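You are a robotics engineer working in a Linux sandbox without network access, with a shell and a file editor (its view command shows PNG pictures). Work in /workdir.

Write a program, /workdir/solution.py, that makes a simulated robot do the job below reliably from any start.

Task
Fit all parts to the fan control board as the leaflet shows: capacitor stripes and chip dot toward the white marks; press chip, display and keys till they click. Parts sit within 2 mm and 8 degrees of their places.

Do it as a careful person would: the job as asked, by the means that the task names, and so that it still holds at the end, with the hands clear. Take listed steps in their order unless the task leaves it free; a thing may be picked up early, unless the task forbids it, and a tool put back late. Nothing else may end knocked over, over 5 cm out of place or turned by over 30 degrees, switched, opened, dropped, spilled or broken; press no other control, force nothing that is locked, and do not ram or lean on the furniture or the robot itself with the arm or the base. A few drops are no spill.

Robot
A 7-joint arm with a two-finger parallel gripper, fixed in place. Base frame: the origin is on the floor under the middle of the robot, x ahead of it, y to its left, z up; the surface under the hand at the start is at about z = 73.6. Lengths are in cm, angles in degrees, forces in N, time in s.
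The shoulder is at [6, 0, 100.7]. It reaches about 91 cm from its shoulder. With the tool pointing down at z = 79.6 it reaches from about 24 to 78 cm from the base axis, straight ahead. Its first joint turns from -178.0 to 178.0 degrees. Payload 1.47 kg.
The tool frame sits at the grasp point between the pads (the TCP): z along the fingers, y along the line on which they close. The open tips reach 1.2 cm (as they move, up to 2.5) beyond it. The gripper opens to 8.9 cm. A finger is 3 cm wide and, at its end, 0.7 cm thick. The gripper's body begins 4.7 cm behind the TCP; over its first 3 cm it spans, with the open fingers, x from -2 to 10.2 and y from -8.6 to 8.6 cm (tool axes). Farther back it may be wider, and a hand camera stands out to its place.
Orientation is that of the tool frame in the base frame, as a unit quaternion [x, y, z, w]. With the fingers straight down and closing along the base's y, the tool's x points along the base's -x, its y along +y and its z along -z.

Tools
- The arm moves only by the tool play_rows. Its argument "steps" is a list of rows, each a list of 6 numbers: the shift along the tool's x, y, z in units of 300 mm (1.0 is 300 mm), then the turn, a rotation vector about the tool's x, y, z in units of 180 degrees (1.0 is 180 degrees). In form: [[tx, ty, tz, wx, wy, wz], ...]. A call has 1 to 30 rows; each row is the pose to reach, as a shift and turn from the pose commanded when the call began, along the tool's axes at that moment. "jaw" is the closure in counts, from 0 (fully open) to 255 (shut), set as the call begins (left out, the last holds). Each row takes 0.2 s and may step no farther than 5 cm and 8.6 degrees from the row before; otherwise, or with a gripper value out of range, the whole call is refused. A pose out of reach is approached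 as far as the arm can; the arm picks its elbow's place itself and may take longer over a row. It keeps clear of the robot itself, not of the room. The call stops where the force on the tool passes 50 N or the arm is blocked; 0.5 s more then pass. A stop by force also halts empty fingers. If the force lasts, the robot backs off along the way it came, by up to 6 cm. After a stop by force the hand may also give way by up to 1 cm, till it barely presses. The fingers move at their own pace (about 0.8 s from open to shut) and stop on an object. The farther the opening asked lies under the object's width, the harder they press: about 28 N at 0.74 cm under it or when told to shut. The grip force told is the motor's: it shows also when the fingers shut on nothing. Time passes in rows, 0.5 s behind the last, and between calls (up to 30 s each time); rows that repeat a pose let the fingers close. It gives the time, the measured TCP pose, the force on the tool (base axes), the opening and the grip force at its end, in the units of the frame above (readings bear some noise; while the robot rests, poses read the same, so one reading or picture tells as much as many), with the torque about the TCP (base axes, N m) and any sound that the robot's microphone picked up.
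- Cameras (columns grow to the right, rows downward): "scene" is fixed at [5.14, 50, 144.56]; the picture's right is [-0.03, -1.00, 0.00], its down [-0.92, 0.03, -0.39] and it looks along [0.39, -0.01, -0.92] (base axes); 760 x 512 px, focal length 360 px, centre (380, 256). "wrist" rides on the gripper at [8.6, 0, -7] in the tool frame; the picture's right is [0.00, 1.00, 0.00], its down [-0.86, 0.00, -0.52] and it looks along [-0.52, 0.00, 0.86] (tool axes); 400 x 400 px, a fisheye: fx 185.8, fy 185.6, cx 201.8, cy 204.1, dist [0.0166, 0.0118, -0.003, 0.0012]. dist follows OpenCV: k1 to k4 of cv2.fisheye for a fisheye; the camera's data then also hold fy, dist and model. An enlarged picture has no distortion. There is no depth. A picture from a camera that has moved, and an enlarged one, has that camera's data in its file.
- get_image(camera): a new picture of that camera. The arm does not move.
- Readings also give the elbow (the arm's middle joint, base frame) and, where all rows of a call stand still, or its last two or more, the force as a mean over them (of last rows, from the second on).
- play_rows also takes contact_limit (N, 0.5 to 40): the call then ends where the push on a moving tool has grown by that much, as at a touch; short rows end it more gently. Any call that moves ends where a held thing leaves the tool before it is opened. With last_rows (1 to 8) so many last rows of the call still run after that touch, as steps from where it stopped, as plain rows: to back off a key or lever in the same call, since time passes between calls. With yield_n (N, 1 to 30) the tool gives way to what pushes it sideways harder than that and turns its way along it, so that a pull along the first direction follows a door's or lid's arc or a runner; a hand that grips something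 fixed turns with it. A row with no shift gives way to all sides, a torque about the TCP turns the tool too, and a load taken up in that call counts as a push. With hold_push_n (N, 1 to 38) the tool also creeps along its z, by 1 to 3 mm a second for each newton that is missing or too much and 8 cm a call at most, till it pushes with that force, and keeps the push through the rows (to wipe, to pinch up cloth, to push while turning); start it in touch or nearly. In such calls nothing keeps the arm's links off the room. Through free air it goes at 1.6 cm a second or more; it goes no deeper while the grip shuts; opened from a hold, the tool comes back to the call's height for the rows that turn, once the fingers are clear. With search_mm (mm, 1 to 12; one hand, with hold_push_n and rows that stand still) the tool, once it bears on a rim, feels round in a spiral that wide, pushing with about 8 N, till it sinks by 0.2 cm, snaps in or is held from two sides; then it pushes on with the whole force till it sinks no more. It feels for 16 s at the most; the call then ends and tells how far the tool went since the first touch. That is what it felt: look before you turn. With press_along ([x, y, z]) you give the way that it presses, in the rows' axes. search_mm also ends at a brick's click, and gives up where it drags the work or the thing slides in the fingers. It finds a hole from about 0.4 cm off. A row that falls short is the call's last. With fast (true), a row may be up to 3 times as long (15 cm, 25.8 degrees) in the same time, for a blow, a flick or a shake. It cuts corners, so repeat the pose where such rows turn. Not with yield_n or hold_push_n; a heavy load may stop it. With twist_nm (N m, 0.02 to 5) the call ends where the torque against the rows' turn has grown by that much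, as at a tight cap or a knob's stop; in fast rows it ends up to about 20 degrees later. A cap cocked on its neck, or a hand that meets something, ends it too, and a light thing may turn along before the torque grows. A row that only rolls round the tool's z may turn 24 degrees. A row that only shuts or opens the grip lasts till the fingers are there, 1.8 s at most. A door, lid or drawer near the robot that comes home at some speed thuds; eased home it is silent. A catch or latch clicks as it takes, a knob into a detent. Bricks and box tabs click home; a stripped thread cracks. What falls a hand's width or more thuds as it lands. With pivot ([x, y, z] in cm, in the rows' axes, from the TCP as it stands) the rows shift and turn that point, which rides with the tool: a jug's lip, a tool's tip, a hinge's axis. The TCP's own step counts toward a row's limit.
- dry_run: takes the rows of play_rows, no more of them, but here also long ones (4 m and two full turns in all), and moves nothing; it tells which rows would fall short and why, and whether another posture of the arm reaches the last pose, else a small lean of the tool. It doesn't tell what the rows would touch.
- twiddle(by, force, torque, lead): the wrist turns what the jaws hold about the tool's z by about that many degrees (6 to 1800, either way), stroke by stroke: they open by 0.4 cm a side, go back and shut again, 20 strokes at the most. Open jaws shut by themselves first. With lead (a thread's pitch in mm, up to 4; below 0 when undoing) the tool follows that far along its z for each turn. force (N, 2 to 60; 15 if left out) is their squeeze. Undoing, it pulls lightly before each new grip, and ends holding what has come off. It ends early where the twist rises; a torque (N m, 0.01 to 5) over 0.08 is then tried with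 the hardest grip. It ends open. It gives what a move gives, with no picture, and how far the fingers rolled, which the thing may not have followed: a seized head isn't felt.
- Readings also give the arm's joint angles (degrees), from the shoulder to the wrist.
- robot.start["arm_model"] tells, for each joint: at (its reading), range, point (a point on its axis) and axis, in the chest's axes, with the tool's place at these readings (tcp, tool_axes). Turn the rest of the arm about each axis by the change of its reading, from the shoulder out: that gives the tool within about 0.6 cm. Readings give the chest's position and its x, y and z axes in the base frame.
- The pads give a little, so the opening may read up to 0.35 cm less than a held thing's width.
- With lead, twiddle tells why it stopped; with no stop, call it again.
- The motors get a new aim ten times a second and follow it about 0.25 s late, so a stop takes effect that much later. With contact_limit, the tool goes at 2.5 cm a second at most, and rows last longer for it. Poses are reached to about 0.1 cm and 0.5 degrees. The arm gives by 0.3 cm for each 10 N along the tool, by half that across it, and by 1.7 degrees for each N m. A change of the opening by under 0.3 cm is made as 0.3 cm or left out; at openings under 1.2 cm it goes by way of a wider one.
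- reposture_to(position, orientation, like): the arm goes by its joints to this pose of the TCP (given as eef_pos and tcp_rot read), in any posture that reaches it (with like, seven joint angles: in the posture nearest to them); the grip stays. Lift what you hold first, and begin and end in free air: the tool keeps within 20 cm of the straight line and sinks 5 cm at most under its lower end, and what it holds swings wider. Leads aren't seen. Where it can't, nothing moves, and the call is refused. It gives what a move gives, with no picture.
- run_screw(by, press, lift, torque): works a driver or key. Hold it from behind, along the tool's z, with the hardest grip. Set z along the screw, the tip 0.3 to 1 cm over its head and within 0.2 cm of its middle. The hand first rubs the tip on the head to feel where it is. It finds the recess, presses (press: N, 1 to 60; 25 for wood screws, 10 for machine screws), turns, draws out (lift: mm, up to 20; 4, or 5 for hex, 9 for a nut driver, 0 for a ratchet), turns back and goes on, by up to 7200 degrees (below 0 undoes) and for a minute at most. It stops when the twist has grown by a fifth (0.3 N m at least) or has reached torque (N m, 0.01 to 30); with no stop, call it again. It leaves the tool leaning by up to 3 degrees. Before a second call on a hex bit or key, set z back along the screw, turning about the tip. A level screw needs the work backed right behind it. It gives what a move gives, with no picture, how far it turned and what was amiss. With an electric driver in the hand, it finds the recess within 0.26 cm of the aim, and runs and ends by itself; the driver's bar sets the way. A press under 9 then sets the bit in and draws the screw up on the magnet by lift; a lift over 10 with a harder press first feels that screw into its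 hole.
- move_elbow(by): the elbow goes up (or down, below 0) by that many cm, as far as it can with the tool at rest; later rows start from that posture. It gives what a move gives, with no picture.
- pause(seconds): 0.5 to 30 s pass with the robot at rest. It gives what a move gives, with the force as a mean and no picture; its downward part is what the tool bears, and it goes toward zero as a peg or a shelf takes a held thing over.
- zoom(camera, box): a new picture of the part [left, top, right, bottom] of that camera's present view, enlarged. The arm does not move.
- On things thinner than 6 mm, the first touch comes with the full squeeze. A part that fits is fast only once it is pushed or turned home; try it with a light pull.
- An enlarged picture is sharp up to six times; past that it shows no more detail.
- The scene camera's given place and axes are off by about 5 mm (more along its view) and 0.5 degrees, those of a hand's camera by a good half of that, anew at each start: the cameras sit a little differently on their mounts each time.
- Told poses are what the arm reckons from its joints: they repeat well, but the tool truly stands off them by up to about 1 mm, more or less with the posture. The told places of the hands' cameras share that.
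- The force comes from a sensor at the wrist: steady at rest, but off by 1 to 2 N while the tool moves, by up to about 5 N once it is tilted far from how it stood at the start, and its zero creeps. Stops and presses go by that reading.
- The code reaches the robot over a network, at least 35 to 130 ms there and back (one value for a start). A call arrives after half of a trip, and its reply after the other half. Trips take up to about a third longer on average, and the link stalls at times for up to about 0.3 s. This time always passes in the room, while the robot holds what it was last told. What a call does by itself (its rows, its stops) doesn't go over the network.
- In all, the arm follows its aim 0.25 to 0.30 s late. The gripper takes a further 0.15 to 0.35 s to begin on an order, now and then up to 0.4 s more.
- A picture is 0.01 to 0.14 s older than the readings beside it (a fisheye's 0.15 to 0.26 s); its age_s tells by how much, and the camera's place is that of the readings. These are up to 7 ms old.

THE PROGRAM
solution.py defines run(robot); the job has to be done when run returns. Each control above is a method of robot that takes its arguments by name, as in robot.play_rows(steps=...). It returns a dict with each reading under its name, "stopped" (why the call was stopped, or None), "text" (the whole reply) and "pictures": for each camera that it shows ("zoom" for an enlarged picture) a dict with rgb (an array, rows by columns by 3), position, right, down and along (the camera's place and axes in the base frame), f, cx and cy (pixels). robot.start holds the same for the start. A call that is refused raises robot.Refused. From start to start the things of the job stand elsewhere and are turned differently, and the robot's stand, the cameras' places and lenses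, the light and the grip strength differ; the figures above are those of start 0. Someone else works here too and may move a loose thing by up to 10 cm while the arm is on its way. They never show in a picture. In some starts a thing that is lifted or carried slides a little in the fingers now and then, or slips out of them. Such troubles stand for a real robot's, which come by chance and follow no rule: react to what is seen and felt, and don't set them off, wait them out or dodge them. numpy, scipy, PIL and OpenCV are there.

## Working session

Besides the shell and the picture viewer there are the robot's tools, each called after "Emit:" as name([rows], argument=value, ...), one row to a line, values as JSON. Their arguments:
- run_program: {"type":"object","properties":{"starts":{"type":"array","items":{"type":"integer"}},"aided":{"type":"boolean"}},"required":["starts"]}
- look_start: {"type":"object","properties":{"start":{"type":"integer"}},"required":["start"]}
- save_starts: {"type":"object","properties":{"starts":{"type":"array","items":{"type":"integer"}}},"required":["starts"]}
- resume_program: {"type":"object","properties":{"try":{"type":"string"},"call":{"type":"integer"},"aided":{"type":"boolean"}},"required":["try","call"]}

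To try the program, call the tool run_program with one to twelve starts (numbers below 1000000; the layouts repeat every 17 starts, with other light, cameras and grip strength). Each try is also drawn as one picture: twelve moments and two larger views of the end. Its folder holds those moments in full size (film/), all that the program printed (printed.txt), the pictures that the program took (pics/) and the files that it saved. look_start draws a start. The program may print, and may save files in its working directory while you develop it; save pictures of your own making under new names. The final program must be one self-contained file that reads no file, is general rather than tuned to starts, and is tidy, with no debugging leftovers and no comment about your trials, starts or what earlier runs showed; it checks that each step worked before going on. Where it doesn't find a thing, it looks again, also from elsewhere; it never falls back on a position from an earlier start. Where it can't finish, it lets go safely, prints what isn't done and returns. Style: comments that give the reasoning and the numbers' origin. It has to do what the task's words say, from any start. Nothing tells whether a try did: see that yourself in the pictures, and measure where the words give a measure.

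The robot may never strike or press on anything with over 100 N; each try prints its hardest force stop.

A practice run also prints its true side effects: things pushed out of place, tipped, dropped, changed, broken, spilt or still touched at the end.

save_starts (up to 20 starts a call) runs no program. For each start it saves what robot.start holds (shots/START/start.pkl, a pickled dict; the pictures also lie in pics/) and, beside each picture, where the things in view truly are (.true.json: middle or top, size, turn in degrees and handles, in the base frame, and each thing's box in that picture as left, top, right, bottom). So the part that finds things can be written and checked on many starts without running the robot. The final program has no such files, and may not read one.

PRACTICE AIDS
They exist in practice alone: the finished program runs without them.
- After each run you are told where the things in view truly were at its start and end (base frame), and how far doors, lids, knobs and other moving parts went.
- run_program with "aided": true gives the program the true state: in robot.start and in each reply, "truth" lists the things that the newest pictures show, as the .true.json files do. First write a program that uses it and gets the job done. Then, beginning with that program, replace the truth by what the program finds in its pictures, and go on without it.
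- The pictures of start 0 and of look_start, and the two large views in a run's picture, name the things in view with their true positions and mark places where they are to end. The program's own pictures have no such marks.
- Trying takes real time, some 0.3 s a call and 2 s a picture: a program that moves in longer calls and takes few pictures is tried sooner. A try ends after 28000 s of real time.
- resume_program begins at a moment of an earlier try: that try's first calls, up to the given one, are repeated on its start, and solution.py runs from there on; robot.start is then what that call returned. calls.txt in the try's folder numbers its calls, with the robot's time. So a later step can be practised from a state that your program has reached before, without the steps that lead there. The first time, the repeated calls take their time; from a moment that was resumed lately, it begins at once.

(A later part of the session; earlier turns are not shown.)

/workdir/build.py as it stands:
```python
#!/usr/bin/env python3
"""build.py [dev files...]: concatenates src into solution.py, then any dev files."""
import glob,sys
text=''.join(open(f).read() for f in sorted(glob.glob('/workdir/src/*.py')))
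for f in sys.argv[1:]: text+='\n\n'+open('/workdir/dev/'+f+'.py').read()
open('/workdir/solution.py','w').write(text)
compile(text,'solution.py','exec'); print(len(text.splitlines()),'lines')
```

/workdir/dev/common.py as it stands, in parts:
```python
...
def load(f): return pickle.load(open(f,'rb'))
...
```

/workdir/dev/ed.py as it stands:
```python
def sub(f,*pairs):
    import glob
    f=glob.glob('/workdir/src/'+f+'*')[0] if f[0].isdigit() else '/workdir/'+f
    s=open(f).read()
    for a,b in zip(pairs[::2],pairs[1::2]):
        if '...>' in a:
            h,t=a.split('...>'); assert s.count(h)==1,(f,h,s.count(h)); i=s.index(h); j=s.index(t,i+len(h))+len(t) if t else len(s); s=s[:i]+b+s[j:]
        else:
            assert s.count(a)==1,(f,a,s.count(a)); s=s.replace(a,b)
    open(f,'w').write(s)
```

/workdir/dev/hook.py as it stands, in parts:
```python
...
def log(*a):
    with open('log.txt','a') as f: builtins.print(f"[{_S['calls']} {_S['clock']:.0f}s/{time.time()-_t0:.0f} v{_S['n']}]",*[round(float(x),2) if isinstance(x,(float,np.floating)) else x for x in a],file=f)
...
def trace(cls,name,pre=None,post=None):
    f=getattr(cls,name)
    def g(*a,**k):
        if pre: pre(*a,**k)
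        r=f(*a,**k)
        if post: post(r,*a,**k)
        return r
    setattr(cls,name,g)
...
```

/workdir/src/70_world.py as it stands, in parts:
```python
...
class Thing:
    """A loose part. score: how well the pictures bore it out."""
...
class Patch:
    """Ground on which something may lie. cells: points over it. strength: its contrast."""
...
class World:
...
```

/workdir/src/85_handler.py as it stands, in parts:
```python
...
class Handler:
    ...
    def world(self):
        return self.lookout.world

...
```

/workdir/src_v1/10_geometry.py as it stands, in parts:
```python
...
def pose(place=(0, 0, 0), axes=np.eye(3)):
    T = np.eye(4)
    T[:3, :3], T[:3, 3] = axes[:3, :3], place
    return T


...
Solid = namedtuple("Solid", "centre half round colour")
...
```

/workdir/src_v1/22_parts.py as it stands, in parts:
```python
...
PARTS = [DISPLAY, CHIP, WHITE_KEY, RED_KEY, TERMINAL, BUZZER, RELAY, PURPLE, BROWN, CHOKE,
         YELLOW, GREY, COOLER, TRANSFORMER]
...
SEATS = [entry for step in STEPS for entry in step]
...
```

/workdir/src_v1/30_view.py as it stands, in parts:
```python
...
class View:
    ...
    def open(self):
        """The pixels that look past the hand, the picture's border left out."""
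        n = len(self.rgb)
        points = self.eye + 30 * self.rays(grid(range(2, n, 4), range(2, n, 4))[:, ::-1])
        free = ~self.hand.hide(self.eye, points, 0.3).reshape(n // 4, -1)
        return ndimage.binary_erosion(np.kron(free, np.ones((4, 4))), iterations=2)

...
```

Emit:
run_program(starts=[9,1,5,8], aided=true)

```text
start 9: the program ran to its end; ended at 100 s after 101 calls; force stops 0; side effects: none; picture: runs/018_start9/film.png
truly, at the start (base frame, cm): fan control board middle [40.6, 5.9, 75.1], turned -9.0 degrees; round buzzer middle [34.8, 48.3, 73.8], turned -86.0 degrees; terminal strip middle [40.9, 35.4, 75.0], turned -89.0 degrees; blue relay middle [46.3, 35.5, 75.0], turned -89.0 degrees; blue relay middle [46.4, 30.2, 75.0], turned -89.0 degrees; blue relay middle [46.5, 24.9, 75.0], turned -89.0 degrees; small purple capacitor middle [47.4, -22.2, 75.2], turned 91.0 degrees; small purple capacitor middle [47.5, -27.5, 75.2], turned -89.0 degrees; tall brown capacitor middle [31.1, -37.5, 73.9], turned 45.0 degrees; tall brown capacitor middle [47.3, -16.9, 75.5], turned 91.0 degrees; yellow filter capacitor middle [44.9, 46.4, 73.6], turned -61.0 degrees; copper choke middle [36.9, 39.9, 73.8], turned -14.0 degrees; finned board cooler middle [40.8, -36.7, 73.9], turned -150.0 degrees; grey motor capacitor middle [59.1, -19.1, 73.8], turned -47.0 degrees; small transformer middle [57.0, 44.8, 74.7], turned -145.0 degrees; long chip middle [41.1, 24.8, 74.5], turned -89.0 degrees
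truly, at the end (base frame, cm): fan control board middle [40.6, 5.9, 75.1], turned -9.0 degrees; round buzzer middle [34.8, 48.3, 73.8], turned -86.0 degrees; terminal strip middle [40.9, 35.4, 75.0], turned -89.0 degrees; blue relay middle [46.3, 35.5, 75.0], turned -89.0 degrees; blue relay middle [46.4, 30.2, 75.0], turned -89.0 degrees; blue relay middle [46.5, 24.9, 75.0], turned -89.0 degrees; small purple capacitor middle [47.4, -22.2, 75.2], turned 91.0 degrees; small purple capacitor middle [47.5, -27.5, 75.2], turned -89.0 degrees; tall brown capacitor middle [31.1, -37.5, 73.9], turned 45.0 degrees; tall brown capacitor middle [47.3, -16.9, 75.5], turned 91.0 degrees; yellow filter capacitor middle [44.9, 46.4, 73.6], turned -61.0 degrees; copper choke middle [36.9, 39.9, 73.8], turned -14.0 degrees; finned board cooler middle [40.8, -36.7, 73.9], turned -150.0 degrees; grey motor capacitor middle [59.1, -19.1, 73.8], turned -47.0 degrees; small transformer middle [57.0, 44.8, 74.7], turned -145.0 degrees; long chip middle [41.1, 24.8, 74.5], turned -89.0 degrees
CRASH

start 1: the program ran to its end; ended at 94 s after 105 calls; force stops 0; side effects: none; picture: runs/018_start1/film.png
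truly, at the start (base frame, cm): fan control board middle [35.9, 45.8, 77.0], turned -45.0 degrees; round buzzer middle [25.9, 76.7, 75.7], turned 140.0 degrees; terminal strip middle [10.7, 65.9, 76.9], turned -43.0 degrees; blue relay middle [14.4, 69.8, 76.9], turned -43.0 degrees; blue relay middle [18.3, 66.2, 76.9], turned -43.0 degrees; blue relay middle [22.1, 62.6, 76.9], turned -43.0 degrees; small purple capacitor middle [56.7, 30.6, 77.1], turned 137.0 degrees; small purple capacitor middle [60.6, 27.0, 77.1], turned -43.0 degrees; tall brown capacitor middle [33.7, 30.9, 75.8], turned -14.0 degrees; tall brown capacitor middle [52.8, 34.2, 77.4], turned 137.0 degrees; yellow filter capacitor middle [-1.9, 62.2, 75.5], turned 1.0 degrees; copper choke middle [32.0, 65.8, 75.7], turned -131.0 degrees; finned board cooler middle [26.9, 25.2, 75.8], turned 154.0 degrees; grey motor capacitor middle [49.6, 48.3, 75.7], turned -113.0 degrees; small transformer middle [4.3, 70.7, 76.6], turned 164.0 degrees; long chip middle [18.5, 58.6, 76.4], turned -43.0 degrees
truly, at the end (base frame, cm): fan control board middle [35.9, 45.8, 77.0], turned -45.0 degrees; round buzzer middle [25.9, 76.7, 75.7], turned 140.0 degrees; terminal strip middle [10.7, 65.9, 76.9], turned -43.0 degrees; blue relay middle [14.4, 69.8, 76.9], turned -43.0 degrees; blue relay middle [18.3, 66.2, 76.9], turned -43.0 degrees; blue relay middle [22.1, 62.6, 76.9], turned -43.0 degrees; small purple capacitor middle [56.7, 30.6, 77.1], turned 137.0 degrees; small purple capacitor middle [60.6, 27.0, 77.1], turned -43.0 degrees; tall brown capacitor middle [33.7, 30.9, 75.8], turned -14.0 degrees; tall brown capacitor middle [52.8, 34.2, 77.4], turned 137.0 degrees; yellow filter capacitor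 middle [-1.9, 62.2, 75.5], turned 1.0 degrees; copper choke middle [32.0, 65.8, 75.7], turned -131.0 degrees; finned board cooler middle [26.9, 25.2, 75.8], turned 154.0 degrees; grey motor capacitor middle [49.6, 48.3, 75.7], turned -113.0 degrees; small transformer middle [4.3, 70.7, 76.6], turned 164.0 degrees; long chip middle [18.5, 58.6, 76.4], turned -43.0 degrees
CRASH

start 5: the program ran to its end; ended at 96 s after 102 calls; force stops 0; side effects: none; picture: runs/018_start5/film.png
truly, at the start (base frame, cm): fan control board middle [35.6, 41.3, 75.8], turned -48.0 degrees; round buzzer middle [18.2, 67.1, 75.7], turned -166.0 degrees; terminal strip middle [9.7, 59.6, 75.7], turned -42.0 degrees; blue relay middle [13.3, 63.7, 75.8], turned -42.0 degrees; blue relay middle [17.2, 60.2, 75.8], turned -42.0 degrees; blue relay middle [21.2, 56.7, 75.8], turned -42.0 degrees; small purple capacitor middle [56.5, 25.4, 76.0], turned 138.0 degrees; small purple capacitor middle [60.5, 21.9, 76.0], turned -42.0 degrees; tall brown capacitor middle [31.9, 26.0, 74.6], turned -82.0 degrees; tall brown capacitor middle [52.5, 29.0, 76.3], turned 138.0 degrees; yellow filter capacitor middle [6.6, 73.9, 74.4], turned -104.0 degrees; copper choke middle [8.6, 44.8, 74.6], turned 39.0 degrees; finned board cooler middle [69.7, 21.4, 74.6], turned -31.0 degrees; grey motor capacitor middle [50.5, 0.4, 74.5], turned 74.0 degrees; small transformer middle [-1.9, 61.6, 75.5], turned 76.0 degrees; long chip middle [17.6, 52.6, 75.3], turned -42.0 degrees
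truly, at the end (base frame, cm): fan control board middle [35.6, 41.3, 75.8], turned -48.0 degrees; round buzzer middle [18.2, 67.1, 75.7], turned -166.0 degrees; terminal strip middle [9.7, 59.6, 75.7], turned -42.0 degrees; blue relay middle [13.3, 63.7, 75.8], turned -42.0 degrees; blue relay middle [17.2, 60.2, 75.8], turned -42.0 degrees; blue relay middle [21.2, 56.7, 75.8], turned -42.0 degrees; small purple capacitor middle [56.5, 25.4, 76.0], turned 138.0 degrees; small purple capacitor middle [60.5, 21.9, 76.0], turned -42.0 degrees; tall brown capacitor middle [31.9, 26.0, 74.6], turned -82.0 degrees; tall brown capacitor middle [52.5, 29.0, 76.3], turned 138.0 degrees; yellow filter capacitor middle [6.6, 73.9, 74.4], turned -104.0 degrees; copper choke middle [8.6, 44.8, 74.6], turned 39.0 degrees; finned board cooler middle [69.7, 21.4, 74.6], turned -31.0 degrees; grey motor capacitor middle [50.5, 0.4, 74.5], turned 74.0 degrees; small transformer middle [-1.9, 61.6, 75.5], turned 76.0 degrees; long chip middle [17.6, 52.6, 75.3], turned -42.0 degrees
CRASH

start 8: the program ran to its end; ended at 102 s after 103 calls; force stops 0; side effects: none; picture: runs/018_start8/film.png
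truly, at the start (base frame, cm): fan control board middle [41.0, 47.7, 75.9], turned -40.0 degrees; round buzzer middle [4.2, 65.2, 74.6], turned 154.0 degrees; terminal strip middle [15.2, 65.9, 75.8], turned -40.0 degrees; blue relay middle [18.6, 70.0, 75.8], turned -40.0 degrees; blue relay middle [22.7, 66.6, 75.8], turned -40.0 degrees; blue relay middle [26.8, 63.2, 75.8], turned -40.0 degrees; small purple capacitor middle [62.8, 32.9, 76.0], turned 140.0 degrees; small purple capacitor middle [66.9, 29.5, 76.0], turned -40.0 degrees; tall brown capacitor middle [31.3, 26.7, 74.7], turned 180.0 degrees; tall brown capacitor middle [58.8, 36.3, 76.3], turned 140.0 degrees; yellow filter capacitor middle [24.3, 52.2, 74.4], turned 170.0 degrees; copper choke middle [14.2, 74.1, 74.6], turned -122.0 degrees; finned board cooler middle [45.7, 24.0, 74.7], turned -31.0 degrees; grey motor capacitor middle [42.3, 65.5, 74.6], turned -41.0 degrees; small transformer middle [27.1, 79.9, 75.5], turned -68.0 degrees; long chip middle [23.3, 59.1, 75.3], turned -40.0 degrees
truly, at the end (base frame, cm): fan control board middle [41.0, 47.7, 75.9], turned -40.0 degrees; round buzzer middle [4.2, 65.2, 74.6], turned 154.0 degrees; terminal strip middle [15.2, 65.9, 75.8], turned -40.0 degrees; blue relay middle [18.6, 70.0, 75.8], turned -40.0 degrees; blue relay middle [22.7, 66.6, 75.8], turned -40.0 degrees; blue relay middle [26.8, 63.2, 75.8], turned -40.0 degrees; small purple capacitor middle [62.8, 32.9, 76.0], turned 140.0 degrees; small purple capacitor middle [66.9, 29.5, 76.0], turned -40.0 degrees; tall brown capacitor middle [31.3, 26.7, 74.7], turned 180.0 degrees; tall brown capacitor middle [58.8, 36.3, 76.3], turned 140.0 degrees; yellow filter capacitor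 middle [24.3, 52.2, 74.4], turned 170.0 degrees; copper choke middle [14.2, 74.1, 74.6], turned -122.0 degrees; finned board cooler middle [45.7, 24.0, 74.7], turned -31.0 degrees; grey motor capacitor middle [42.3, 65.5, 74.6], turned -41.0 degrees; small transformer middle [27.1, 79.9, 75.5], turned -68.0 degrees; long chip middle [23.3, 59.1, 75.3], turned -40.0 degrees
CRASH
```

```bash
cd /workdir; tail -22 runs/018_start9/log.txt | cut -c1-200
```

```text
    r=f(*a,**k)
  File "solution.py", line 2234, in fit
    thing = self.lookout.find(shape)
  File "solution.py", line 1736, in find
    self.inspect(patch, [p for p in likely if 0 < norm(p.centre - patch.centre) < 6])
    ~~~~~~~~~~~~^^^^^^^^^^^^^^^^^^^^^^^^^^^^^^^^^^^^^^^^^^^^^^^^^^^^^^^^^^^^^^^^^^^^^
  File "solution.py", line 1714, in inspect
    match = identify(views, rest.cells, floors, world.bodies())
  File "solution.py", line 2338, in identify
    m=_identify(views,cells,floors,others)
  File "solution.py", line 937, in identify
    for match in search.matches(shape, *floor)]
                 ~~~~~~~~~~~~~~^^^^^^^^^^^^^^^
  File "solution.py", line 911, in matches
    for stance in stances(shape, on_foam):
                  ~~~~~~~^^^^^^^^^^^^^^^^
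  File "solution.py", line 859, in stances
    for X, _ in [(pose(), 90)] * on_foam + shape.rests:
                ~~~~~~~~~~~~~~~^~~~~~~~~
TypeError: can't multiply sequence by non-int of type 'numpy.bool'

[101 100s/112 v52] end
```

```bash
cd /workdir/dev; python3 - <<'E'
from ed import sub
sub('45','[(pose(), 90)] * on_foam','[(pose(), 90)] * bool(on_foam)')
sub('90','for shape, place in SEATS:','for shape, place in SEATS[len(self.world.fitted):]:')
E
cat > res.py <<'E'
def _resume(self):
    d=pickle.load(open(open('/workdir/dev/resume.txt').read().strip(),'rb')); BY={s.name:s for s in PARTS}
    w=World(d['pads'],d['board'],d['leaflet'],d['table']); w.clutter=[Solid(*s) for s in d['clutter']]; w.fitted=[(BY[s],X) for s,X in d['fitted']]
    w.things=[Thing(a,BY[b],c,e) for a,b,c,e in d['things']]; w.patches=[Patch(*p) for p in d['patches']]
    self.world,self.calibrated=w,True; self.eyes.error,self.eyes.gains=d['error'],d['gains']
    for k in('find_furniture','calibrate','survey'): setattr(self,k,lambda k=k:delattr(self,k))
trace(Lookout,'__init__',None,lambda r,s,*a:_resume(s))
E
cd ..; python3 build.py hook
```

```text
2351 lines
```

Emit:
run_program(starts=[9], aided=true)

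```text
start 9: the program ran to its end; ended at 3761 s after 2589 calls; force stops 0; side effects: none; picture: runs/019_start9/film.png
truly, at the start (base frame, cm): fan control board middle [40.6, 5.9, 75.1], turned -9.0 degrees; round buzzer middle [34.8, 48.3, 73.8], turned -86.0 degrees; terminal strip middle [40.9, 35.4, 75.0], turned -89.0 degrees; blue relay middle [46.3, 35.5, 75.0], turned -89.0 degrees; blue relay middle [46.4, 30.2, 75.0], turned -89.0 degrees; blue relay middle [46.5, 24.9, 75.0], turned -89.0 degrees; small purple capacitor middle [47.4, -22.2, 75.2], turned 91.0 degrees; small purple capacitor middle [47.5, -27.5, 75.2], turned -89.0 degrees; tall brown capacitor middle [31.1, -37.5, 73.9], turned 45.0 degrees; tall brown capacitor middle [47.3, -16.9, 75.5], turned 91.0 degrees; yellow filter capacitor middle [44.9, 46.4, 73.6], turned -61.0 degrees; copper choke middle [36.9, 39.9, 73.8], turned -14.0 degrees; finned board cooler middle [40.8, -36.7, 73.9], turned -150.0 degrees; grey motor capacitor middle [59.1, -19.1, 73.8], turned -47.0 degrees; small transformer middle [57.0, 44.8, 74.7], turned -145.0 degrees; long chip middle [41.1, 24.8, 74.5], turned -89.0 degrees
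truly, at the end (base frame, cm): fan control board middle [35.3, 1.5, 75.1], turned 3.0 degrees; round buzzer middle [37.8, 57.0, 73.9], turned -60.0 degrees; terminal strip middle [49.9, 17.8, 74.3], turned 178.0 degrees; blue relay middle [28.5, 1.1, 76.8], turned 2.0 degrees; blue relay middle [25.0, 1.0, 76.9], turned 3.0 degrees; blue relay middle [32.0, 1.3, 76.8], turned 3.0 degrees; small purple capacitor middle [42.4, 1.8, 77.0], turned 6.0 degrees; small purple capacitor middle [45.5, 2.0, 77.0], turned 4.0 degrees; tall brown capacitor middle [35.6, 1.3, 77.3], turned 3.0 degrees; tall brown capacitor middle [39.1, 1.5, 77.3], turned 3.0 degrees; yellow filter capacitor middle [28.9, 4.8, 77.0], turned 3.0 degrees; copper choke middle [32.4, 5.0, 77.0], turned -177.0 degrees; finned board cooler middle [40.7, -37.6, 73.9], turned -151.0 degrees; grey motor capacitor middle [63.9, -28.6, 73.8], turned 78.0 degrees; small transformer middle [36.4, 5.2, 77.4], turned 3.0 degrees; long chip middle [30.1, -2.4, 76.8], turned 3.0 degrees
chip: the chip does not go in
chip: the chip does not go in
buzzer: stopped on the way (the held thing left the tool; the commanded pose is now the measured one)
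buzzer: stopped on the way (the held thing left the tool; the commanded pose is now the measured one)
buzzer: the buzzer is not where it was seen
relay: the relay does not go in
relay: no free way leads there
relay: stopped on the way down (stopped in row 3: the force on the tool changed by as much as was asked; the commanded pose now lies on the row's line, as far along as the tool got)
relay: stopped on the way down (stopped in row 3: the force on the tool changed by as much as was asked; the commanded pose now lies on the row's line, as far along as the tool got)
relay: no free way leads there
relay: stopped on the way down (stopped in row 3: the force on the tool changed by as much as was asked; the commanded pose now lies on the row's line, as far along as the tool got)
relay: stopped on the way down (stopped in row 3: the force on the tool changed by as much as was asked; the commanded pose now lies on the row's line, as far along as the tool got)
relay: stopped on the way down (stopped in row 3: the force on the tool changed by as much as was asked; the commanded pose now lies on the row's line, as far along as the tool got)
grey capacitor: the robot finds no way there
grey capacitor: the robot finds no way there
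grey capacitor: the robot finds no way there
grey capacitor: the robot finds no way there
cooler: the robot finds no way there
cooler: the robot finds no way there
cooler: the robot finds no way there
cooler: the robot finds no way there
```

```bash
cd /workdir; wc runs/019_start9/log.txt; sed -n 1,150p runs/019_start9/log.txt | sed 's/  */ /g' | cut -c1-170
```

```text
  777 14066 80882 runs/019_start9/log.txt
[14 16s/18 v5] board True [0.08 0.12 0. ] -0.39
[17 20s/21 v6] board True [ 0.08 -0.09 -0. ] 0.02
[42 53s/56 v16] camera [-0.27 -0.35 0.04] [-0.04 0.24 0.08] board [40.65 5.99 76.33] -9.07 holes [15, 7, 18, 9, 18, 8, 18, 13, 16, 10] miss [0.04 0.03 0.02 0.04 0.01 0.03
[91 83s/95 v49] survey 27 patches 0 things
[91 83s/95 v49] ===== display (-10.3, -3.6, 0.45)
[101 100s/111 v52] id [49, 50, 51] [ 40.14 -27.44 74.53] 0.6 white key True T-
[106 114s/123 v53] POSTURE [-19.56 3.07 -0.21 139.55 0.02 37.38 63.45] [-26.6, 3.0, 6.9, 139.6, -0.9, 37.3, 64.3]
[111 120s/131 v55] id [52, 53, 54] [ 32.05 -20.53 73.13] 0.62 red key True T-
[121 137s/146 v58] id [55, 56, 57] [21.86 1.71 73.13] 0.0
[131 150s/158 v62] POSTURE [ 7.99 -0.81 -19.72 137.94 74.83 9.21 -19.63] [-0.5, -0.9, -11.4, 137.9, 75.2, 9.5, -20.3]
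[134 153s/163 v63] id [58, 60, 62] [ 44.36 -17.16 74.53] 0.62 white key True T-
[145 169s/180 v68] id [63, 65, 66] [ 47.54 -17.31 74.53] 0.62 brown capacitor True T[-0.12 -0.01 -0.08] tilt 0/0 yaw 0
[158 187s/201 v75] id [68, 71, 72] [ 47.59 -22.5 74.53] 0.62 purple capacitor True T[-0.14 0. -0.08] tilt 0/0 yaw -0
[167 204s/220 v78] id [75, 76, 77] [ 31.16 -37.62 73.13] 0.62 brown capacitor True T[-0.13 0.15 -0.07] tilt 90/93 yaw -1
[174 218s/233 v80] POSTURE [-78.44 2.97 -10.36 162.15 -55.89 -35.51 -27. ] [-72.2, 3.0, -16.7, 162.4, -55.7, -36.1, -27.2]
[177 220s/237 v81] id [78, 79, 80] [ 41.09 -37.18 73.13] 0.41 display True T-
[186 234s/253 v84] id [78, 79, 80, 81, 82, 83] [ 41.09 -37.18 73.13] 0.57 cooler True T[-0.07 0.07 0.07] tilt 90/90 yaw 179
[187 241s/258 v84] POSTURE [-33.88 -4.72 0.27 135.26 0.03 49.46 -0.05] [-40.5, -4.6, 6.7, 135.2, 0.8, 49.5, -0.8]
[198 252s/272 v89] id [84, 86, 88] [ 47.73 -27.71 74.53] 0.41 purple capacitor True T[ 0.04 0.13 -0.54] tilt 0/180 yaw 4
[207 267s/289 v92] id [84, 86, 88, 89, 90, 91] [ 47.73 -27.71 74.53] 0.63 purple capacitor True T[-0.1 0. -0.06] tilt 0/0 yaw -1
[216 284s/306 v95] id [92, 93, 94] [ 47.12 -24.98 74.53] 0.61 white key True T-
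[225 297s/320 v98] id [95, 96, 97] [ 59.52 -19.09 73.13] 0.67 grey capacitor True T[-0.11 0.03 -0. ] tilt 90/90 yaw -179
[238 312s/337 v105] id [98, 101, 103] [46.62 24.94 74.53] 0.74 relay True T[-0.07 -0.11 -0.05] tilt 0/0 yaw 0
[251 328s/354 v111] id [105, 107, 109] [41.14 24.85 74.53] 0.61 chip True T[-0.04 -0.1 -0.09] tilt 0/0 yaw -0
[251 328s/355 v111] id [106, 108, 110] [40.97 30.12 74.53] 0.64 display True T-
[263 345s/373 v116] id [111, 113, 115] [46.49 30.18 74.53] 0.73 relay True T[-0.08 -0.11 -0.1 ] tilt 0/0 yaw 0
[264 349s/376 v116] POSTURE [ 42.06 1.89 -0.76 127.69 0.03 50.42 -0.05] [35.5, 2.0, 5.9, 127.4, -0.4, 50.7, 0.3]
[274 358s/387 v121] id [116, 118, 119] [46.37 35.5 74.53] 0.78 relay True T[-0.04 -0.03 0.02] tilt 0/0 yaw 0
[281 368s/397 v123] POSTURE [ 8.33 -1.74 -8.58 162.99 -64.37 -33.83 -21. ] [15.0, -2.1, -15.2, 163.5, -63.7, -33.7, -21.8]
[284 371s/402 v124] id [121, 122, 123] [40.95 35.38 74.53] 0.53 terminal strip True T[-0.04 -0.1 -0.08] tilt 0/0 yaw -180
[285 376s/405 v124] POSTURE [ 51.59 -2.33 0.54 135.22 0.03 47.12 -0.05] [43.9, -2.5, 8.1, 135.3, 0.6, 47.1, -0.4]
[293 384s/416 v127] id [124, 125, 126] [37.06 39.99 73.13] 0.64 choke True T[-0.06 -0.03 0. ] tilt 90/90 yaw -1
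[303 398s/429 v130] id [127, 128, 129] [34.92 48.34 73.13] 0.5 buzzer True T[-0.02 -0.1 0.03] tilt 31/31 yaw 11
[313 412s/444 v133] id [130, 131, 132] [44.79 46.3 73.13] 0.76 yellow capacitor True T[-0.06 -0.16 -0.12] tilt 90/90 yaw -0
[323 425s/458 v136] id [133, 134, 135] [57.19 44.71 73.13] 0.5 transformer True T[-0.05 -0.11 -0.05] tilt 0/0 yaw 0
[323 425s/458 v136] plan r46 t0 -> seat c1.2 w1.9 lean10/10 tip[ 0.3 -0. 0.3] y[-0. -1. -0.]
[327 435s/467 v137] confirm [ 0.03 -0.09 0. ] rate 0.79 T-
[336 448s/484 v138] load [-0.01 0.02 -0. ] [0. 0. 0.] w 1.87 16.4 sup 0.81 T-
[339 452s/491 v139] board True [ 0.03 -0.01 0. ] 0.01
[340 452s/492 v140] load [0.04 0.02 0. ] [ 0. -0. 0.] w 1.87 16.9 sup 0.72 T-
[343 456s/498 v141] load [-0.01 -0.02 -0.01] [-0. 0. 0.] w 1.87 16.6 sup 0.78 T-
[344 458s/500 v141] before [-0.1 -0.03 0.78] [ 0.43 -0.72 -0.62]
[345 460s/503 v141] touch [0.04 0.01 0.49] [ 0.2 -0.5 -0.6] 
[346 466s/517 v141] play_rows heard None stopped stopped in row 6: it sank and bears again, or is held from two sides; the commanded pose is now the measured one
[346 466s/517 v141] search [ 0.06 -0.37 0.27] [ 0.06 -0.67 7.53] stopped in row 6: it sank and bears again, or is held from two sides; the commanded pose is now the measu
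[349 468s/522 v142] load [-0.04 -0. -0.01] [-0. 0. 0.] w 1.87 16.2 sup 0.77 T-
[349 468s/522 v142] eased [ 0.1 -0.35 0.58] [ 0.51 -0.83 -0.42]
[353 472s/529 v143] board True [-0.02 -0.35 0. ] 0.85
[354 472s/530 v144] load [-0.07 0. 0. ] [0. 4. 0.] w 1.87 16.5 sup 0.69 T-
[357 476s/536 v145] load [ 0.03 -0. -0. ] [0. 1. 0.] w 1.87 16.9 sup 0.69 T-
[358 478s/538 v145] before [0.01 0.04 0.85] [ 0.83 -0.46 -0.47]
[359 480s/541 v145] touch [0.03 0.04 0.52] [ 0.5 -0.6 -0.1] 
[360 497s/578 v145] search [-0.56 0.3 0.23] [ 2.77 -1.66 7.69] None
[363 500s/585 v146] load [0. 0.02 0.01] [-0. 0. 0.] w 1.9 16.3 sup 0.69 T-
[363 500s/585 v146] eased [-0.65 0.42 0.27] [ 5.16 -4.22 2.19]
[368 506s/592 v147] seat [ 0.01 0.06 -0.05] 1.84 0.21 T-
[372 513s/601 v147] press [0.05 0.06 0.25] [-0.05 0.22 0.62] 
[373 515s/604 v147] press [0.09 0.05 0.23] [-3.4 -0.58 8.53] 
[374 516s/608 v147] press [0.09 0.04 0.21] [-4.77 1.14 13.51] 
[375 518s/611 v147] press [0.1 0.05 0.21] [-5.59 -1.91 18.63] 
[376 520s/615 v147] play_rows heard snap stopped None
[376 520s/615 v147] press [0.07 0.03 0.11] [-5.81 -2.77 23.68] snap
[380 524s/620 v148] seat [ 0.01 0.05 -0.02] 2.0 0.21 T-
[380 524s/620 v148] ===== chip (-5.4, -3.6, 0.45)
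[380 524s/620 v148] plan r43 t0 -> seat c2.4 w1.4 lean0/0 tip[-0. 0. 0.1] y[ 0. -1. -0.]
[384 531s/626 v149] confirm [-0.03 -0.09 -0. ] rate 0.62 T[-0.01 -0.01 -0.09] tilt 0/0 yaw -0
[393 543s/642 v150] load [ 0.03 0.01 -0. ] [-0. -0. 0.] w 1.43 17.5 sup 0.71 T[-0.06 0.01 -0.07] tilt 0/0 yaw 0
[396 548s/649 v151] board True [-0.72 0.35 -0. ] -1.42
[397 548s/649 v152] load [0.01 0.03 0.01] [ 0. -0. 0.] w 1.43 17.0 sup 0.71 T[-0.13 0.04 -0.02] tilt 0/0 yaw 0
[400 552s/656 v153] load [-0.03 -0.01 0. ] [0. 0. 0.] w 1.43 17.0 sup 0.64 T[-0.15 0.04 -0.06] tilt 0/1 yaw -1
[401 553s/658 v153] before [-0.01 0.01 0.79] [ 0.91 -0.34 -0.54]
[402 555s/662 v153] touch [0.01 0. 0.17] [ 0.6 -0.2 0.4] 
[403 562s/677 v153] play_rows heard None stopped stopped in row 6: it sank and bears again, or is held from two sides; the commanded pose is now the measured one
[403 562s/677 v153] search [ 0.15 -0.29 0.17] [-1.2 0.21 7.54] stopped in row 6: it sank and bears again, or is held from two sides; the commanded pose is now the measure
[406 565s/682 v154] load [-0. -0. 0.] [-0. -1. 0.] w 1.43 16.9 sup 0.59 T[-0.13 0.04 -0.1 ] tilt 1/1 yaw -0
[406 565s/682 v154] eased [ 0.12 -0.28 0.47] [ 0.58 -0.13 -0.47]
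[410 569s/690 v155] board True [ 0.04 -0.24 -0. ] 0.52
[411 569s/690 v156] load [-0.01 -0.01 0.01] [ 0. 1. -0.] w 1.43 16.5 sup 0.71 T[-0.09 -0.04 -0.03] tilt 0/1 yaw -0
[414 573s/696 v157] load [-0. 0.03 0. ] [-0. 0. 0.] w 1.43 17.4 sup 0.68 T[-0.09 0.03 -0.02] tilt 0/0 yaw 0
[415 574s/698 v157] before [-0.07 0.01 0.81] [ 0.96 -0.3 -0.46]
[416 576s/702 v157] touch [ 0.03 -0. 0.4 ] [ 0.9 -0.3 -0.1] 
[417 582s/717 v157] play_rows heard None stopped stopped in row 6: it sank and bears again, or is held from two sides; the commanded pose is now the measured one
[417 582s/717 v157] search [ 0.11 -0.31 0.18] [-0.79 -0.6 7.63] stopped in row 6: it sank and bears again, or is held from two sides; the commanded pose is now the measur
[420 585s/723 v158] load [ 0. -0.05 0. ] [ 0. -1. 0.] w 1.43 16.8 sup 0.53 T[-0.14 -0.03 -0.09] tilt 1/1 yaw -0
[420 585s/723 v158] eased [ 0.08 -0.27 0.46] [ 1.11 -0.32 -0.71]
[424 589s/730 v159] board True [ 0.03 -0.27 -0. ] 0.51
[425 589s/730 v160] load [0.01 0.03 0.01] [-0. 0. -0.] w 1.43 16.2 sup 0.73 T[-0.11 -0.06 -0.02] tilt 1/1 yaw 0
[428 593s/737 v161] load [-0.01 -0. 0.01] [0. 0. 0.] w 1.43 16.8 sup 0.66 T[-0.08 0.05 -0.07] tilt 1/0 yaw 0
[429 595s/739 v161] before [0.07 0.02 0.8 ] [ 0.9 -0.3 -0.66]
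[430 597s/743 v161] touch [ 0.04 -0.02 0.26] [ 0.7 -0.5 -0.6] 
[431 603s/758 v161] play_rows heard None stopped stopped in row 6: it sank and bears again, or is held from two sides; the commanded pose is now the measured one
[431 603s/758 v161] search [ 0.08 -0.12 0.17] [-0.7 -0.28 7.94] stopped in row 6: it sank and bears again, or is held from two sides; the commanded pose is now the measur
[434 606s/764 v162] load [-0.01 0.01 0. ] [ 0. -0. -0.] w 1.43 16.9 sup 0.61 T[-0.08 -0. -0.01] tilt 1/1 yaw 0
[434 606s/764 v162] eased [ 0.07 -0.14 0.48] [ 0.96 -0.5 -0.73]
[435 608s/767 v162] PRINT chip: the chip does not go in
[439 614s/777 v163] load [-0.01 -0.01 0. ] [0. 1. 0.] w 1.43 16.4 sup 0.74 T[ 0.01 -0.01 -0.03] tilt 0/0 yaw -0
[451 635s/803 v165] POSTURE [ 69.3 0.41 -21.62 136.01 73.47 9.44 -18.6 ] [61.2, 0.2, -13.5, 136.1, 73.7, 9.5, -19.0]
[454 638s/809 v166] id [163, 164, 165] [41.11 24.81 74.53] 0.6 chip True T[-0.03 -0.11 -0.09] tilt 0/0 yaw -1
[454 638s/809 v166] plan r43 t0 -> seat c2.4 w1.4 lean0/0 tip[-0. 0. 0.1] y[ 0. -1. -0.]
[458 648s/819 v167] confirm [-0.03 -0.06 0. ] rate 0.63 T[ 0. -0.05 -0.09] tilt 0/0 yaw -0
[467 662s/838 v168] load [ 0.01 0.02 -0. ] [-0. 1. 0.] w 1.43 16.6 sup 0.75 T[-0.03 -0.05 -0.1 ] tilt 0/0 yaw -0
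[470 667s/846 v169] board True [ 0.03 -0.1 -0. ] 0.23
[471 667s/847 v170] load [-0.08 -0.01 0. ] [ 0. -0. 0.] w 1.43 16.7 sup 0.63 T[-0.18 -0.03 -0.1 ] tilt 0/0 yaw -0
[474 671s/854 v171] load [0. 0.02 0. ] [-0. 0. -0.] w 1.43 16.4 sup 0.66 T[-0.1 -0.04 -0.02] tilt 0/0 yaw 0
[475 672s/856 v171] before [-0.03 -0.03 0.82] [ 1.29 -0.58 -0.65]
[476 674s/860 v171] touch [ 0.02 -0.03 0.26] [ 0.9 -0.8 -0.5] 
[477 680s/874 v171] play_rows heard None stopped stopped in row 6: it sank and bears again, or is held from two sides; the commanded pose is now the measured one
[477 680s/874 v171] search [ 0.06 -0.22 0.21] [-1.27 -0.01 7.23] stopped in row 6: it sank and bears again, or is held from two sides; the commanded pose is now the measu
[480 682s/880 v172] load [ 0.03 -0.02 0. ] [-0. -1. 0.] w 1.43 17.0 sup 0.54 T[-0.09 -0.02 -0.1 ] tilt 1/1 yaw -0
[480 682s/880 v172] eased [ 0.06 -0.22 0.47] [ 1.23 -0.48 -0.58]
[484 687s/888 v173] board True [-0.03 -0.15 -0. ] 0.4
[485 687s/888 v174] load [-0.01 -0.01 0. ] [-0. 1. -0.] w 1.43 17.6 sup 0.63 T[-0.09 -0.03 -0.06] tilt 0/1 yaw -1
[488 691s/895 v175] load [0.01 0.03 0.01] [ 0. -0. 0.] w 1.43 16.6 sup 0.65 T[-0.15 -0.03 -0.02] tilt 0/0 yaw -0
[489 692s/898 v175] before [ 0.02 -0.06 0.79] [ 1.32 -0.66 -0.42]
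[490 694s/902 v175] touch [ 0.02 -0.03 0.2 ] [ 1.1 -0.9 -0.2] 
[491 701s/917 v175] play_rows heard None stopped stopped in row 6: it sank and bears again, or is held from two sides; the commanded pose is now the measured one
[491 701s/917 v175] search [ 0.07 -0.34 0.19] [-0.16 -0.3 7.41] stopped in row 6: it sank and bears again, or is held from two sides; the commanded pose is now the measur
[494 703s/922 v176] load [-0.05 -0.01 -0. ] [-0. -1. 0.] w 1.43 17.0 sup 0.57 T[-0.2 0.02 -0.05] tilt 0/1 yaw -0
[494 703s/922 v176] eased [ 0.11 -0.31 0.52] [ 1.26 -0.84 -0.61]
[498 707s/930 v177] board True [-0.02 -0.28 -0. ] 0.48
[499 707s/930 v178] load [ 0.03 -0.01 0. ] [ 0. 1. -0.] w 1.43 17.2 sup 0.63 T[-0.15 0.03 -0.07] tilt 0/1 yaw -0
[502 711s/937 v179] load [0.01 0.02 0. ] [ 0. -0. 0.] w 1.43 17.5 sup 0.63 T[-0.1 -0.03 -0.09] tilt 1/0 yaw -1
[503 713s/939 v179] before [ 0.01 -0. 0.77] [ 1.34 -0.96 -0.26]
[504 715s/943 v179] touch [ 0.07 -0.02 0.18] [ 1.4 -1.9 0.9] 
[505 720s/956 v179] play_rows heard None stopped stopped in row 6: it sank and bears again, or is held from two sides; the commanded pose is now the measured one
[505 720s/956 v179] search [ 0.06 -0.08 0.19] [ 0.02 -1.63 7.48] stopped in row 6: it sank and bears again, or is held from two sides; the commanded pose is now the measu
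[508 723s/962 v180] load [-0. -0.02 0. ] [ 0. -1. -0.] w 1.43 16.7 sup 0.56 T[-0.14 0.03 -0.1 ] tilt 1/1 yaw -1
[508 723s/962 v180] eased [ 0.13 -0.13 0.47] [ 1.09 -0.92 -0.33]
[509 724s/965 v180] PRINT chip: the chip does not go in
[513 730s/974 v181] load [0.01 0.04 0. ] [-0. 1. 0.] w 1.43 16.4 sup 0.78 T[-0.03 0.03 -0.1 ] tilt 0/1 yaw -0
[528 755s/1006 v184] id [181, 182, 183] [41.1 24.85 74.53] 0.59 chip True T[-0.13 -0.1 -0.09] tilt 0/3 yaw -0
[528 755s/1006 v184] plan r43 t3 -> seat c2.4 w3.7 lean2/5 tip[ 0. -0. 0.2] y[ 1. -0. 0.]
[532 764s/1015 v185] confirm [ 0. -0.04 0.01] rate 0.66 T[-0.13 -0.06 -0.1 ] tilt 0/3 yaw -0
[541 777s/1033 v186] load [-0.01 -0.02 -0.01] [-0. -3. -0.] w 3.67 16.1 sup 0.7 T[-0.1 -0.09 -0.08] tilt 0/0 yaw -0
[544 782s/1041 v187] board True [ 0.01 0. -0. ] 0.07
[545 782s/1041 v188] load [ 0.02 0.02 -0.02] [-0. -2. -0.] w 3.67 16.8 sup 0.81 T[-0.12 0.01 0. ] tilt 0/2 yaw 1
[548 786s/1048 v189] load [ 0. 0.04 -0. ] [ 0. -0. 0.] w 3.67 16.7 sup 0.69 T[-0.12 0.01 -0.02] tilt 2/0 yaw 0
[549 787s/1050 v189] before [ 0.03 -0.01 0.83] [ 1.28 -0.72 -0.34]
[550 789s/1053 v189] touch [-0. 0.06 0.39] [ 0.8 -1.1 0. ] 
[551 798s/1074 v189] play_rows heard None stopped stopped in row 6: it sank and bears again, or is held from two sides; the commanded pose is now the measured one
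[551 798s/1074 v189] search [ 0.07 -0.26 0.02] [-0.23 -0.77 8.52] stopped in row 6: it sank and bears again, or is held from two sides; the commanded pose is now the meas
[554 800s/1079 v190] load [0.07 0. 0. ] [ 0. -3. 0.] w 3.71 16.6 sup 0.68 T[-0.12 0.13 0.06] tilt 0/3 yaw 0
[554 800s/1079 v190] eased [ 0.03 -0.35 0.31] [ 1.15 -0.65 -0.17]
[558 804s/1087 v191] board True [-0. -0.22 -0. ] 0.51
[559 804s/1087 v192] load [-0.01 -0.01 -0. ] [ 0. -0. 0.] w 3.71 16.8 sup 0.85 T[-0.1 0.09 0.04] tilt 3/0 yaw 0
[562 808s/1094 v193] load [ 0.03 0. -0. ] [0. 0. 0.] w 3.71 16.5 sup 0.69 T[-0.04 0.04 0.12] tilt 3/0 yaw -0
[563 810s/1097 v193] before [0.01 0.03 0.81] [ 1.21 -0.92 0.15]
[564 812s/1100 v193] touch [0.01 0.02 0.41] [ 1.2 -0.6 0.6] 
[565 822s/1123 v193] play_rows heard None stopped stopped in row 6: it sank and bears again, or is held from two sides; the commanded pose is now the measured one
[565 822s/1123 v193] search [-0. -0.16 -0.03] [ 0.67 -1.05 8. ] stopped in row 6: it sank and bears again, or is held from two sides; the commanded pose is now the measur
```

```bash
cd /workdir; cat > dev/lg.sh <<'E'
#!/bin/bash
# lg.sh RUN from to [pattern]
sed -n "$2,$3p" /workdir/runs/$1/log.txt | grep -v -e POSTURE -e 'heard None stopped.*sank' | grep -E "${4:-.}" | sed -E 's/ [0-9]+s\/[0-9]+ / /; s/; the commanded pose.*//; s/stopped in row [0-9]+: //; s/it sank and bears again, or is held from two sides/SANK/; s/  +/ /g; s/\[ /[/g; s/ \]/]/g; s/(^|[^0-9])0\./\1./g' | cut -c1-${5:-140}
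E
chmod +x dev/lg.sh; dev/lg.sh 019_start9 150 420 '=====|plan|touch|search|seat|PRINT|snap|survey| id |board'
```

```text
[565 v193] search [-. -.16 -.03] [.67 -1.05 8.] SANK
[573 v195] seat [-.05 -.07 .17] .16 .39 T[-.13 -.1 .07] tilt 0/0 yaw -0
[581 v195] play_rows heard snap stopped None
[581 v195] press [.11 .05 .] [-7.43 .68 23.82] snap
[585 v196] seat [-.02 -.05 .02] .65 .36 T[-.13 -.1 -.03] tilt 0/0 yaw -0
[585 v196] ===== white key (5.1, -3.6, .37)
[585 v196] plan r44 t0 -> seat c1.4 w1.2 lean0/0 tip[-. -. .2] y[.71 -.71 -.]
[601 v199] board True [.01 -.09 -.] .04
[607 v201] touch [. -.02 .24] [.7 -.6 .] 
[608 v201] play_rows heard snap stopped SANK
[608 v201] search [.01 -.01 -.1] [-2.11 -1. 8.57] snap SANK
[616 v203] seat [-.02 -.02 .05] 2.04 .61 T-
[624 v204] seat [-.05 -.04 .04] 2.06 .59 T-
[624 v204] ===== white key (7.8, -3.6, .37)
[624 v204] plan r42 t0 -> seat c1.6 w1.2 lean0/0 tip[-. -. .2] y[.26 -.97 -.]
[640 v207] board True [-.04 .01 -.] -.02
[646 v209] touch [.03 -.01 .24] [1. -.7 .1] 
[647 v209] play_rows heard snap stopped SANK
[647 v209] search [.05 -.05 -.04] [-1.83 -1.53 6.34] snap SANK
[655 v211] seat [-.03 . .08] 1.49 .59 T-
[663 v212] seat [-.02 .01 .08] 1.52 .57 T-
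[663 v212] ===== white key (10.5, -3.6, .37)
[663 v212] plan r48 t0 -> seat c1.3 w1.2 lean0/0 tip[. . .1] y[-1. -. -.]
[679 v215] board True [-.04 -.11 .] -.13
[685 v217] touch [.03 -.02 .14] [1.2 -1.1 .3] 
[686 v217] play_rows heard snap stopped SANK
[686 v217] search [-.01 -.05 -.02] [-1.99 -.93 8.67] snap SANK
[694 v219] seat [-.04 .04 .02] 2.16 .55 T-
[702 v220] seat [-.04 .04 .] 1.7 .57 T-
[702 v220] ===== red key (2.2, -3.6, .37)
[702 v220] plan r33 t0 -> seat c1.6 w1.5 lean0/0 tip[-.6 . .2] y[. -1. -.]
[718 v223] board True [-.03 -.01 .] -.13
[724 v225] touch [-.01 .01 .2] [.9 -.6 .1] 
[725 v225] play_rows heard snap stopped SANK
[725 v225] search [.03 . -.18] [-2.12 -.03 8.66] snap SANK
[733 v227] seat [-.04 -.04 -.04] 1.57 .6 T-
[741 v228] seat [-.05 -.04 -.04] 1.64 .62 T-
[741 v228] ===== terminal strip (-10.3, 3.6, 0)
[741 v228] plan r50 t0 -> seat c1.0 w1.2 lean10/10 tip[-.3 . .6] y[. 1. .]
[757 v231] board True [-. .09 .] -.17
[763 v233] touch [-.04 . .04] [.8 -.4 -.3] 
[764 v233] search [.68 .36 .01] [1.91 -.07 7.13] None
[772 v235] seat [.02 .01 -.15] 2.13 .15 T[-.87 -.31 -.03] tilt 0/0 yaw -179
[786 v236] seat [.02 -. -.15] 1.72 .14 T[-.87 -.31 -.03] tilt 0/0 yaw -179
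[786 v236] ===== buzzer (-1.2, -3.6, 0)
[786 v236] plan r56 t31 -> seat c1.7 w1.7 lean21/10 tip[. . .4] y[1. -. .]
[800 v238] PRINT buzzer: stopped on the way (the held thing left the tool
[810 v241] id [238, 239, 240] [44.1 26.22 74.53] .13 display True T-
[823 v246] board True [-.01 .16 .] .32
[872 v279] survey 15 patches 12 things
[882 v282] id [279, 280, 281] [58.54 34. 73.13] .52 buzzer True T[-.03 -.09 -.03] tilt 180/180 yaw 180
[882 v282] plan r63 t180 -> t180 [39.8 54.96 74.28] c.6 w1.7 lean0/0 tip[.6 -. 1.] y[-. 1. .]
[914 v288] id [285, 286, 287] [39.8 54.96 73.13] .57 buzzer True T[-.02 -.05 -.] tilt 180/180 yaw 0
[914 v288] plan r65 t180 -> t180 [39.8 54.96 74.25] c.6 w1.7 lean0/0 tip[.5 .4 1.] y[-.64 .77 -.]
[946 v294] id [291, 292, 293] [39.8 54.96 73.13] .56 buzzer True T[-.02 -.06 -.02] tilt 180/180 yaw 179
[946 v294] plan r65 t180 -> t180 [39.8 54.96 74.27] c.6 w1.7 lean0/0 tip[-.5 -.4 1.] y[-.64 .77 -.]
[978 v300] id [297, 298, 299] [39.8 54.96 73.13] .54 buzzer True T[-.02 -.14 -.03] tilt 180/180 yaw 180
[978 v300] plan r65 t180 -> t180 [39.8 54.96 74.28] c.5 w1.7 lean0/0 tip[-.1 -.6 1.] y[-.98 .17 -.]
[1010 v306] id [303, 304, 305] [39.8 54.96 73.13] .57 buzzer True T[-.04 -.1 -.02] tilt 180/177 yaw -166
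[1010 v306] plan r64 t177 -> t177 [39.83 54.95 74.27] c.6 w1.7 lean0/0 tip[-.2 .3 1.] y[-.87 -.5 -.]
[1042 v312] id [309, 310, 311] [39.8 54.96 73.13] .56 buzzer True T[.01 -.13 .] tilt 180/180 yaw -1
[1042 v312] plan r65 t180 -> t180 [39.8 54.96 74.25] c.6 w1.7 lean0/0 tip[.5 -.4 1.] y[-.64 -.77 -.]
[1074 v318] id [315, 316, 317] [39.8 54.96 73.13] .64 buzzer True T[-. -.01 .51] tilt 180/3 yaw -64
[1074 v318] plan r64 t3 -> seat c1.4 w1.7 lean2/5 tip[-. . .3] y[.97 .26 .]
[1089 v320] PRINT buzzer: stopped on the way (the held thing left the tool
[1100 v323] id [320, 321, 322] [47.44 40.47 73.42] .59 chip True T[-16.29 -36.45 3.53] tilt 0/0 yaw -7
[1113 v328] board True [. .18 .] .32
[1162 v361] survey 17 patches 12 things
[1172 v364] id [361, 362, 363] [45.62 52.55 73.13] .55 buzzer True T[-.06 -.1 -.03] tilt 90/90 yaw -54
[1172 v364] plan r66 t90 -> t90 [39.33 55.4 73.93] c.7 w1.7 lean0/0 tip[-.7 . 1.2] y[. 1. -.]
[1176 v365] PRINT buzzer: the buzzer is not where it was seen
[1187 v368] id [365, 366, 367] [45.63 52.75 73.13] .06 yellow capacitor True T[-4.3 -7.16 -.15] tilt 90/101 yaw -153
[1200 v373] board True [.03 .13 .] .2
[1249 v406] survey 11 patches 12 things
[1259 v409] id [406, 407, 408] [37.96 57.26 73.13] .64 buzzer True T[-.02 -.04 -.04] tilt 90/90 yaw -179
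[1259 v409] plan r66 t90 -> t90 [38.22 57.25 73.97] c1.2 w1.7 lean0/0 tip[.5 .4 .6] y[-.62 .79 -.]
[1289 v415] id [412, 413, 414] [37.7 56.95 73.13] .66 buzzer True T[-.02 -.1 -.08] tilt 90/90 yaw 179
[1289 v415] plan r65 t90 -> t90 [38.24 56.68 73.98] c.6 w1.7 lean0/0 tip[.6 .3 1.2] y[-.47 .88 .]
[1319 v421] id [418, 419, 420] [37.7 56.95 73.13] .55 buzzer True T[-.06 -.13 -.04] tilt 90/90 yaw 179
[1319 v421] plan r65 t90 -> t90 [38.22 57.25 73.97] c1.2 w1.7 lean0/0 tip[.5 .4 .6] y[.54 -.84 .]
[1340 v424] ===== relay (-10.3, 0, 0)
[1349 v427] id [424, 425, 426] [37.7 56.95 73.13] .69 buzzer True T[-.08 -.05 -.03] tilt 90/90 yaw 180
[1349 v427] plan r48 t0 -> seat c1.1 w1.6 lean10/10 tip[-. . .6] y[-. -1. -.]
[1365 v430] board True [.04 -.02 .] .02
[1371 v432] touch [.04 .02 .42] [.7 -.2 -.3] 
[1372 v432] search [.02 -.07 .28] [.81 -.47 8.07] SANK
[1379 v434] board False [. . .] -.0
[1390 v439] board True [-.79 -1.44 .] 6.03
[1393 v440] board True [.02 -.04 .] .01
[1399 v442] touch [-.06 .03 .41] [.6 .1 -.1] 
[1400 v442] search [-.06 -.36 .4] [.37 .36 7.72] SANK
[1407 v444] board True [-.16 -.29 .] .64
[1413 v446] touch [.01 -. .42] [. -.2 .] 
[1414 v446] search [-.03 -.06 .39] [.25 -.28 7.69] SANK
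[1418 v447] PRINT relay: the relay does not go in
[1436 v451] id [448, 449, 450] [46.49 24.94 74.53] .76 relay True T[-. -.1 -.02] tilt 0/0 yaw 0
[1436 v451] plan r51 t0 -> seat c1.2 w1.6 lean15/15 tip[-.3 . .8] y[-. -1. -.]
[1452 v454] board True [-.3 -. .] .05
[1458 v456] touch [-.06 .02 .45] [.3 -.5 -.5] 
[1459 v456] search [-.06 -.32 .44] [.8 -.12 7.38] SANK
[1466 v458] board True [-.27 -.3 .] .6
[1472 v460] touch [.02 .03 .48] [.3 -.6 -.5] 
[1473 v460] search [-.31 -.16 .26] [2.21 -.34 7.2] SANK
[1480 v462] board False [. . .] -.0
[1484 v464] board True [-.6 -.38 .] 2.02
[1487 v465] board True [.01 -.03 .] -.01
[1493 v467] touch [-.01 .04 .44] [.5 -.5 -.3] 
[1494 v467] search [-.94 -.1 .11] [2.5 -.33 6.99] None
[1499 v468] PRINT relay: no free way leads there
[1500 v468] plan r54 t0 -> seat c1.2 w1.6 lean15/15 tip[-. . .8] y[-. -1. -.]
[1516 v471] board False [. . .] .0
[1520 v473] board True [-1.22 -.02 .] -.18
[1523 v474] board True [.03 -.03 .] -.02
[1525 v475] PRINT relay: stopped on the way down (the force on the tool changed by as much as was asked
[1545 v479] id [476, 477, 478] [46.29 35.6 74.53] .78 relay True T[-.08 .01 .04] tilt 0/0 yaw -0
[1545 v479] plan r48 t0 -> seat c1.3 w1.6 lean15/15 tip[-. . .8] y[-. -1. -.]
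[1561 v482] board True [-.03 .01 .] .0
[1563 v483] PRINT relay: stopped on the way down (the force on the tool changed by as much as was asked
[1573 v484] ===== relay (-6.8, 0, 0)
[1582 v487] id [484, 485, 486] [46.53 25. 74.53] .75 relay True T[-.05 -.09 .01] tilt 18/17 yaw 0
[1582 v487] plan r54 t0 -> seat c1.1 w1.6 lean10/10 tip[-. . .6] y[-. -1. -.]
[1598 v490] board True [.04 -.03 .] -.03
[1604 v492] touch [-.03 .03 .33] [.6 -.5 .1] 
```

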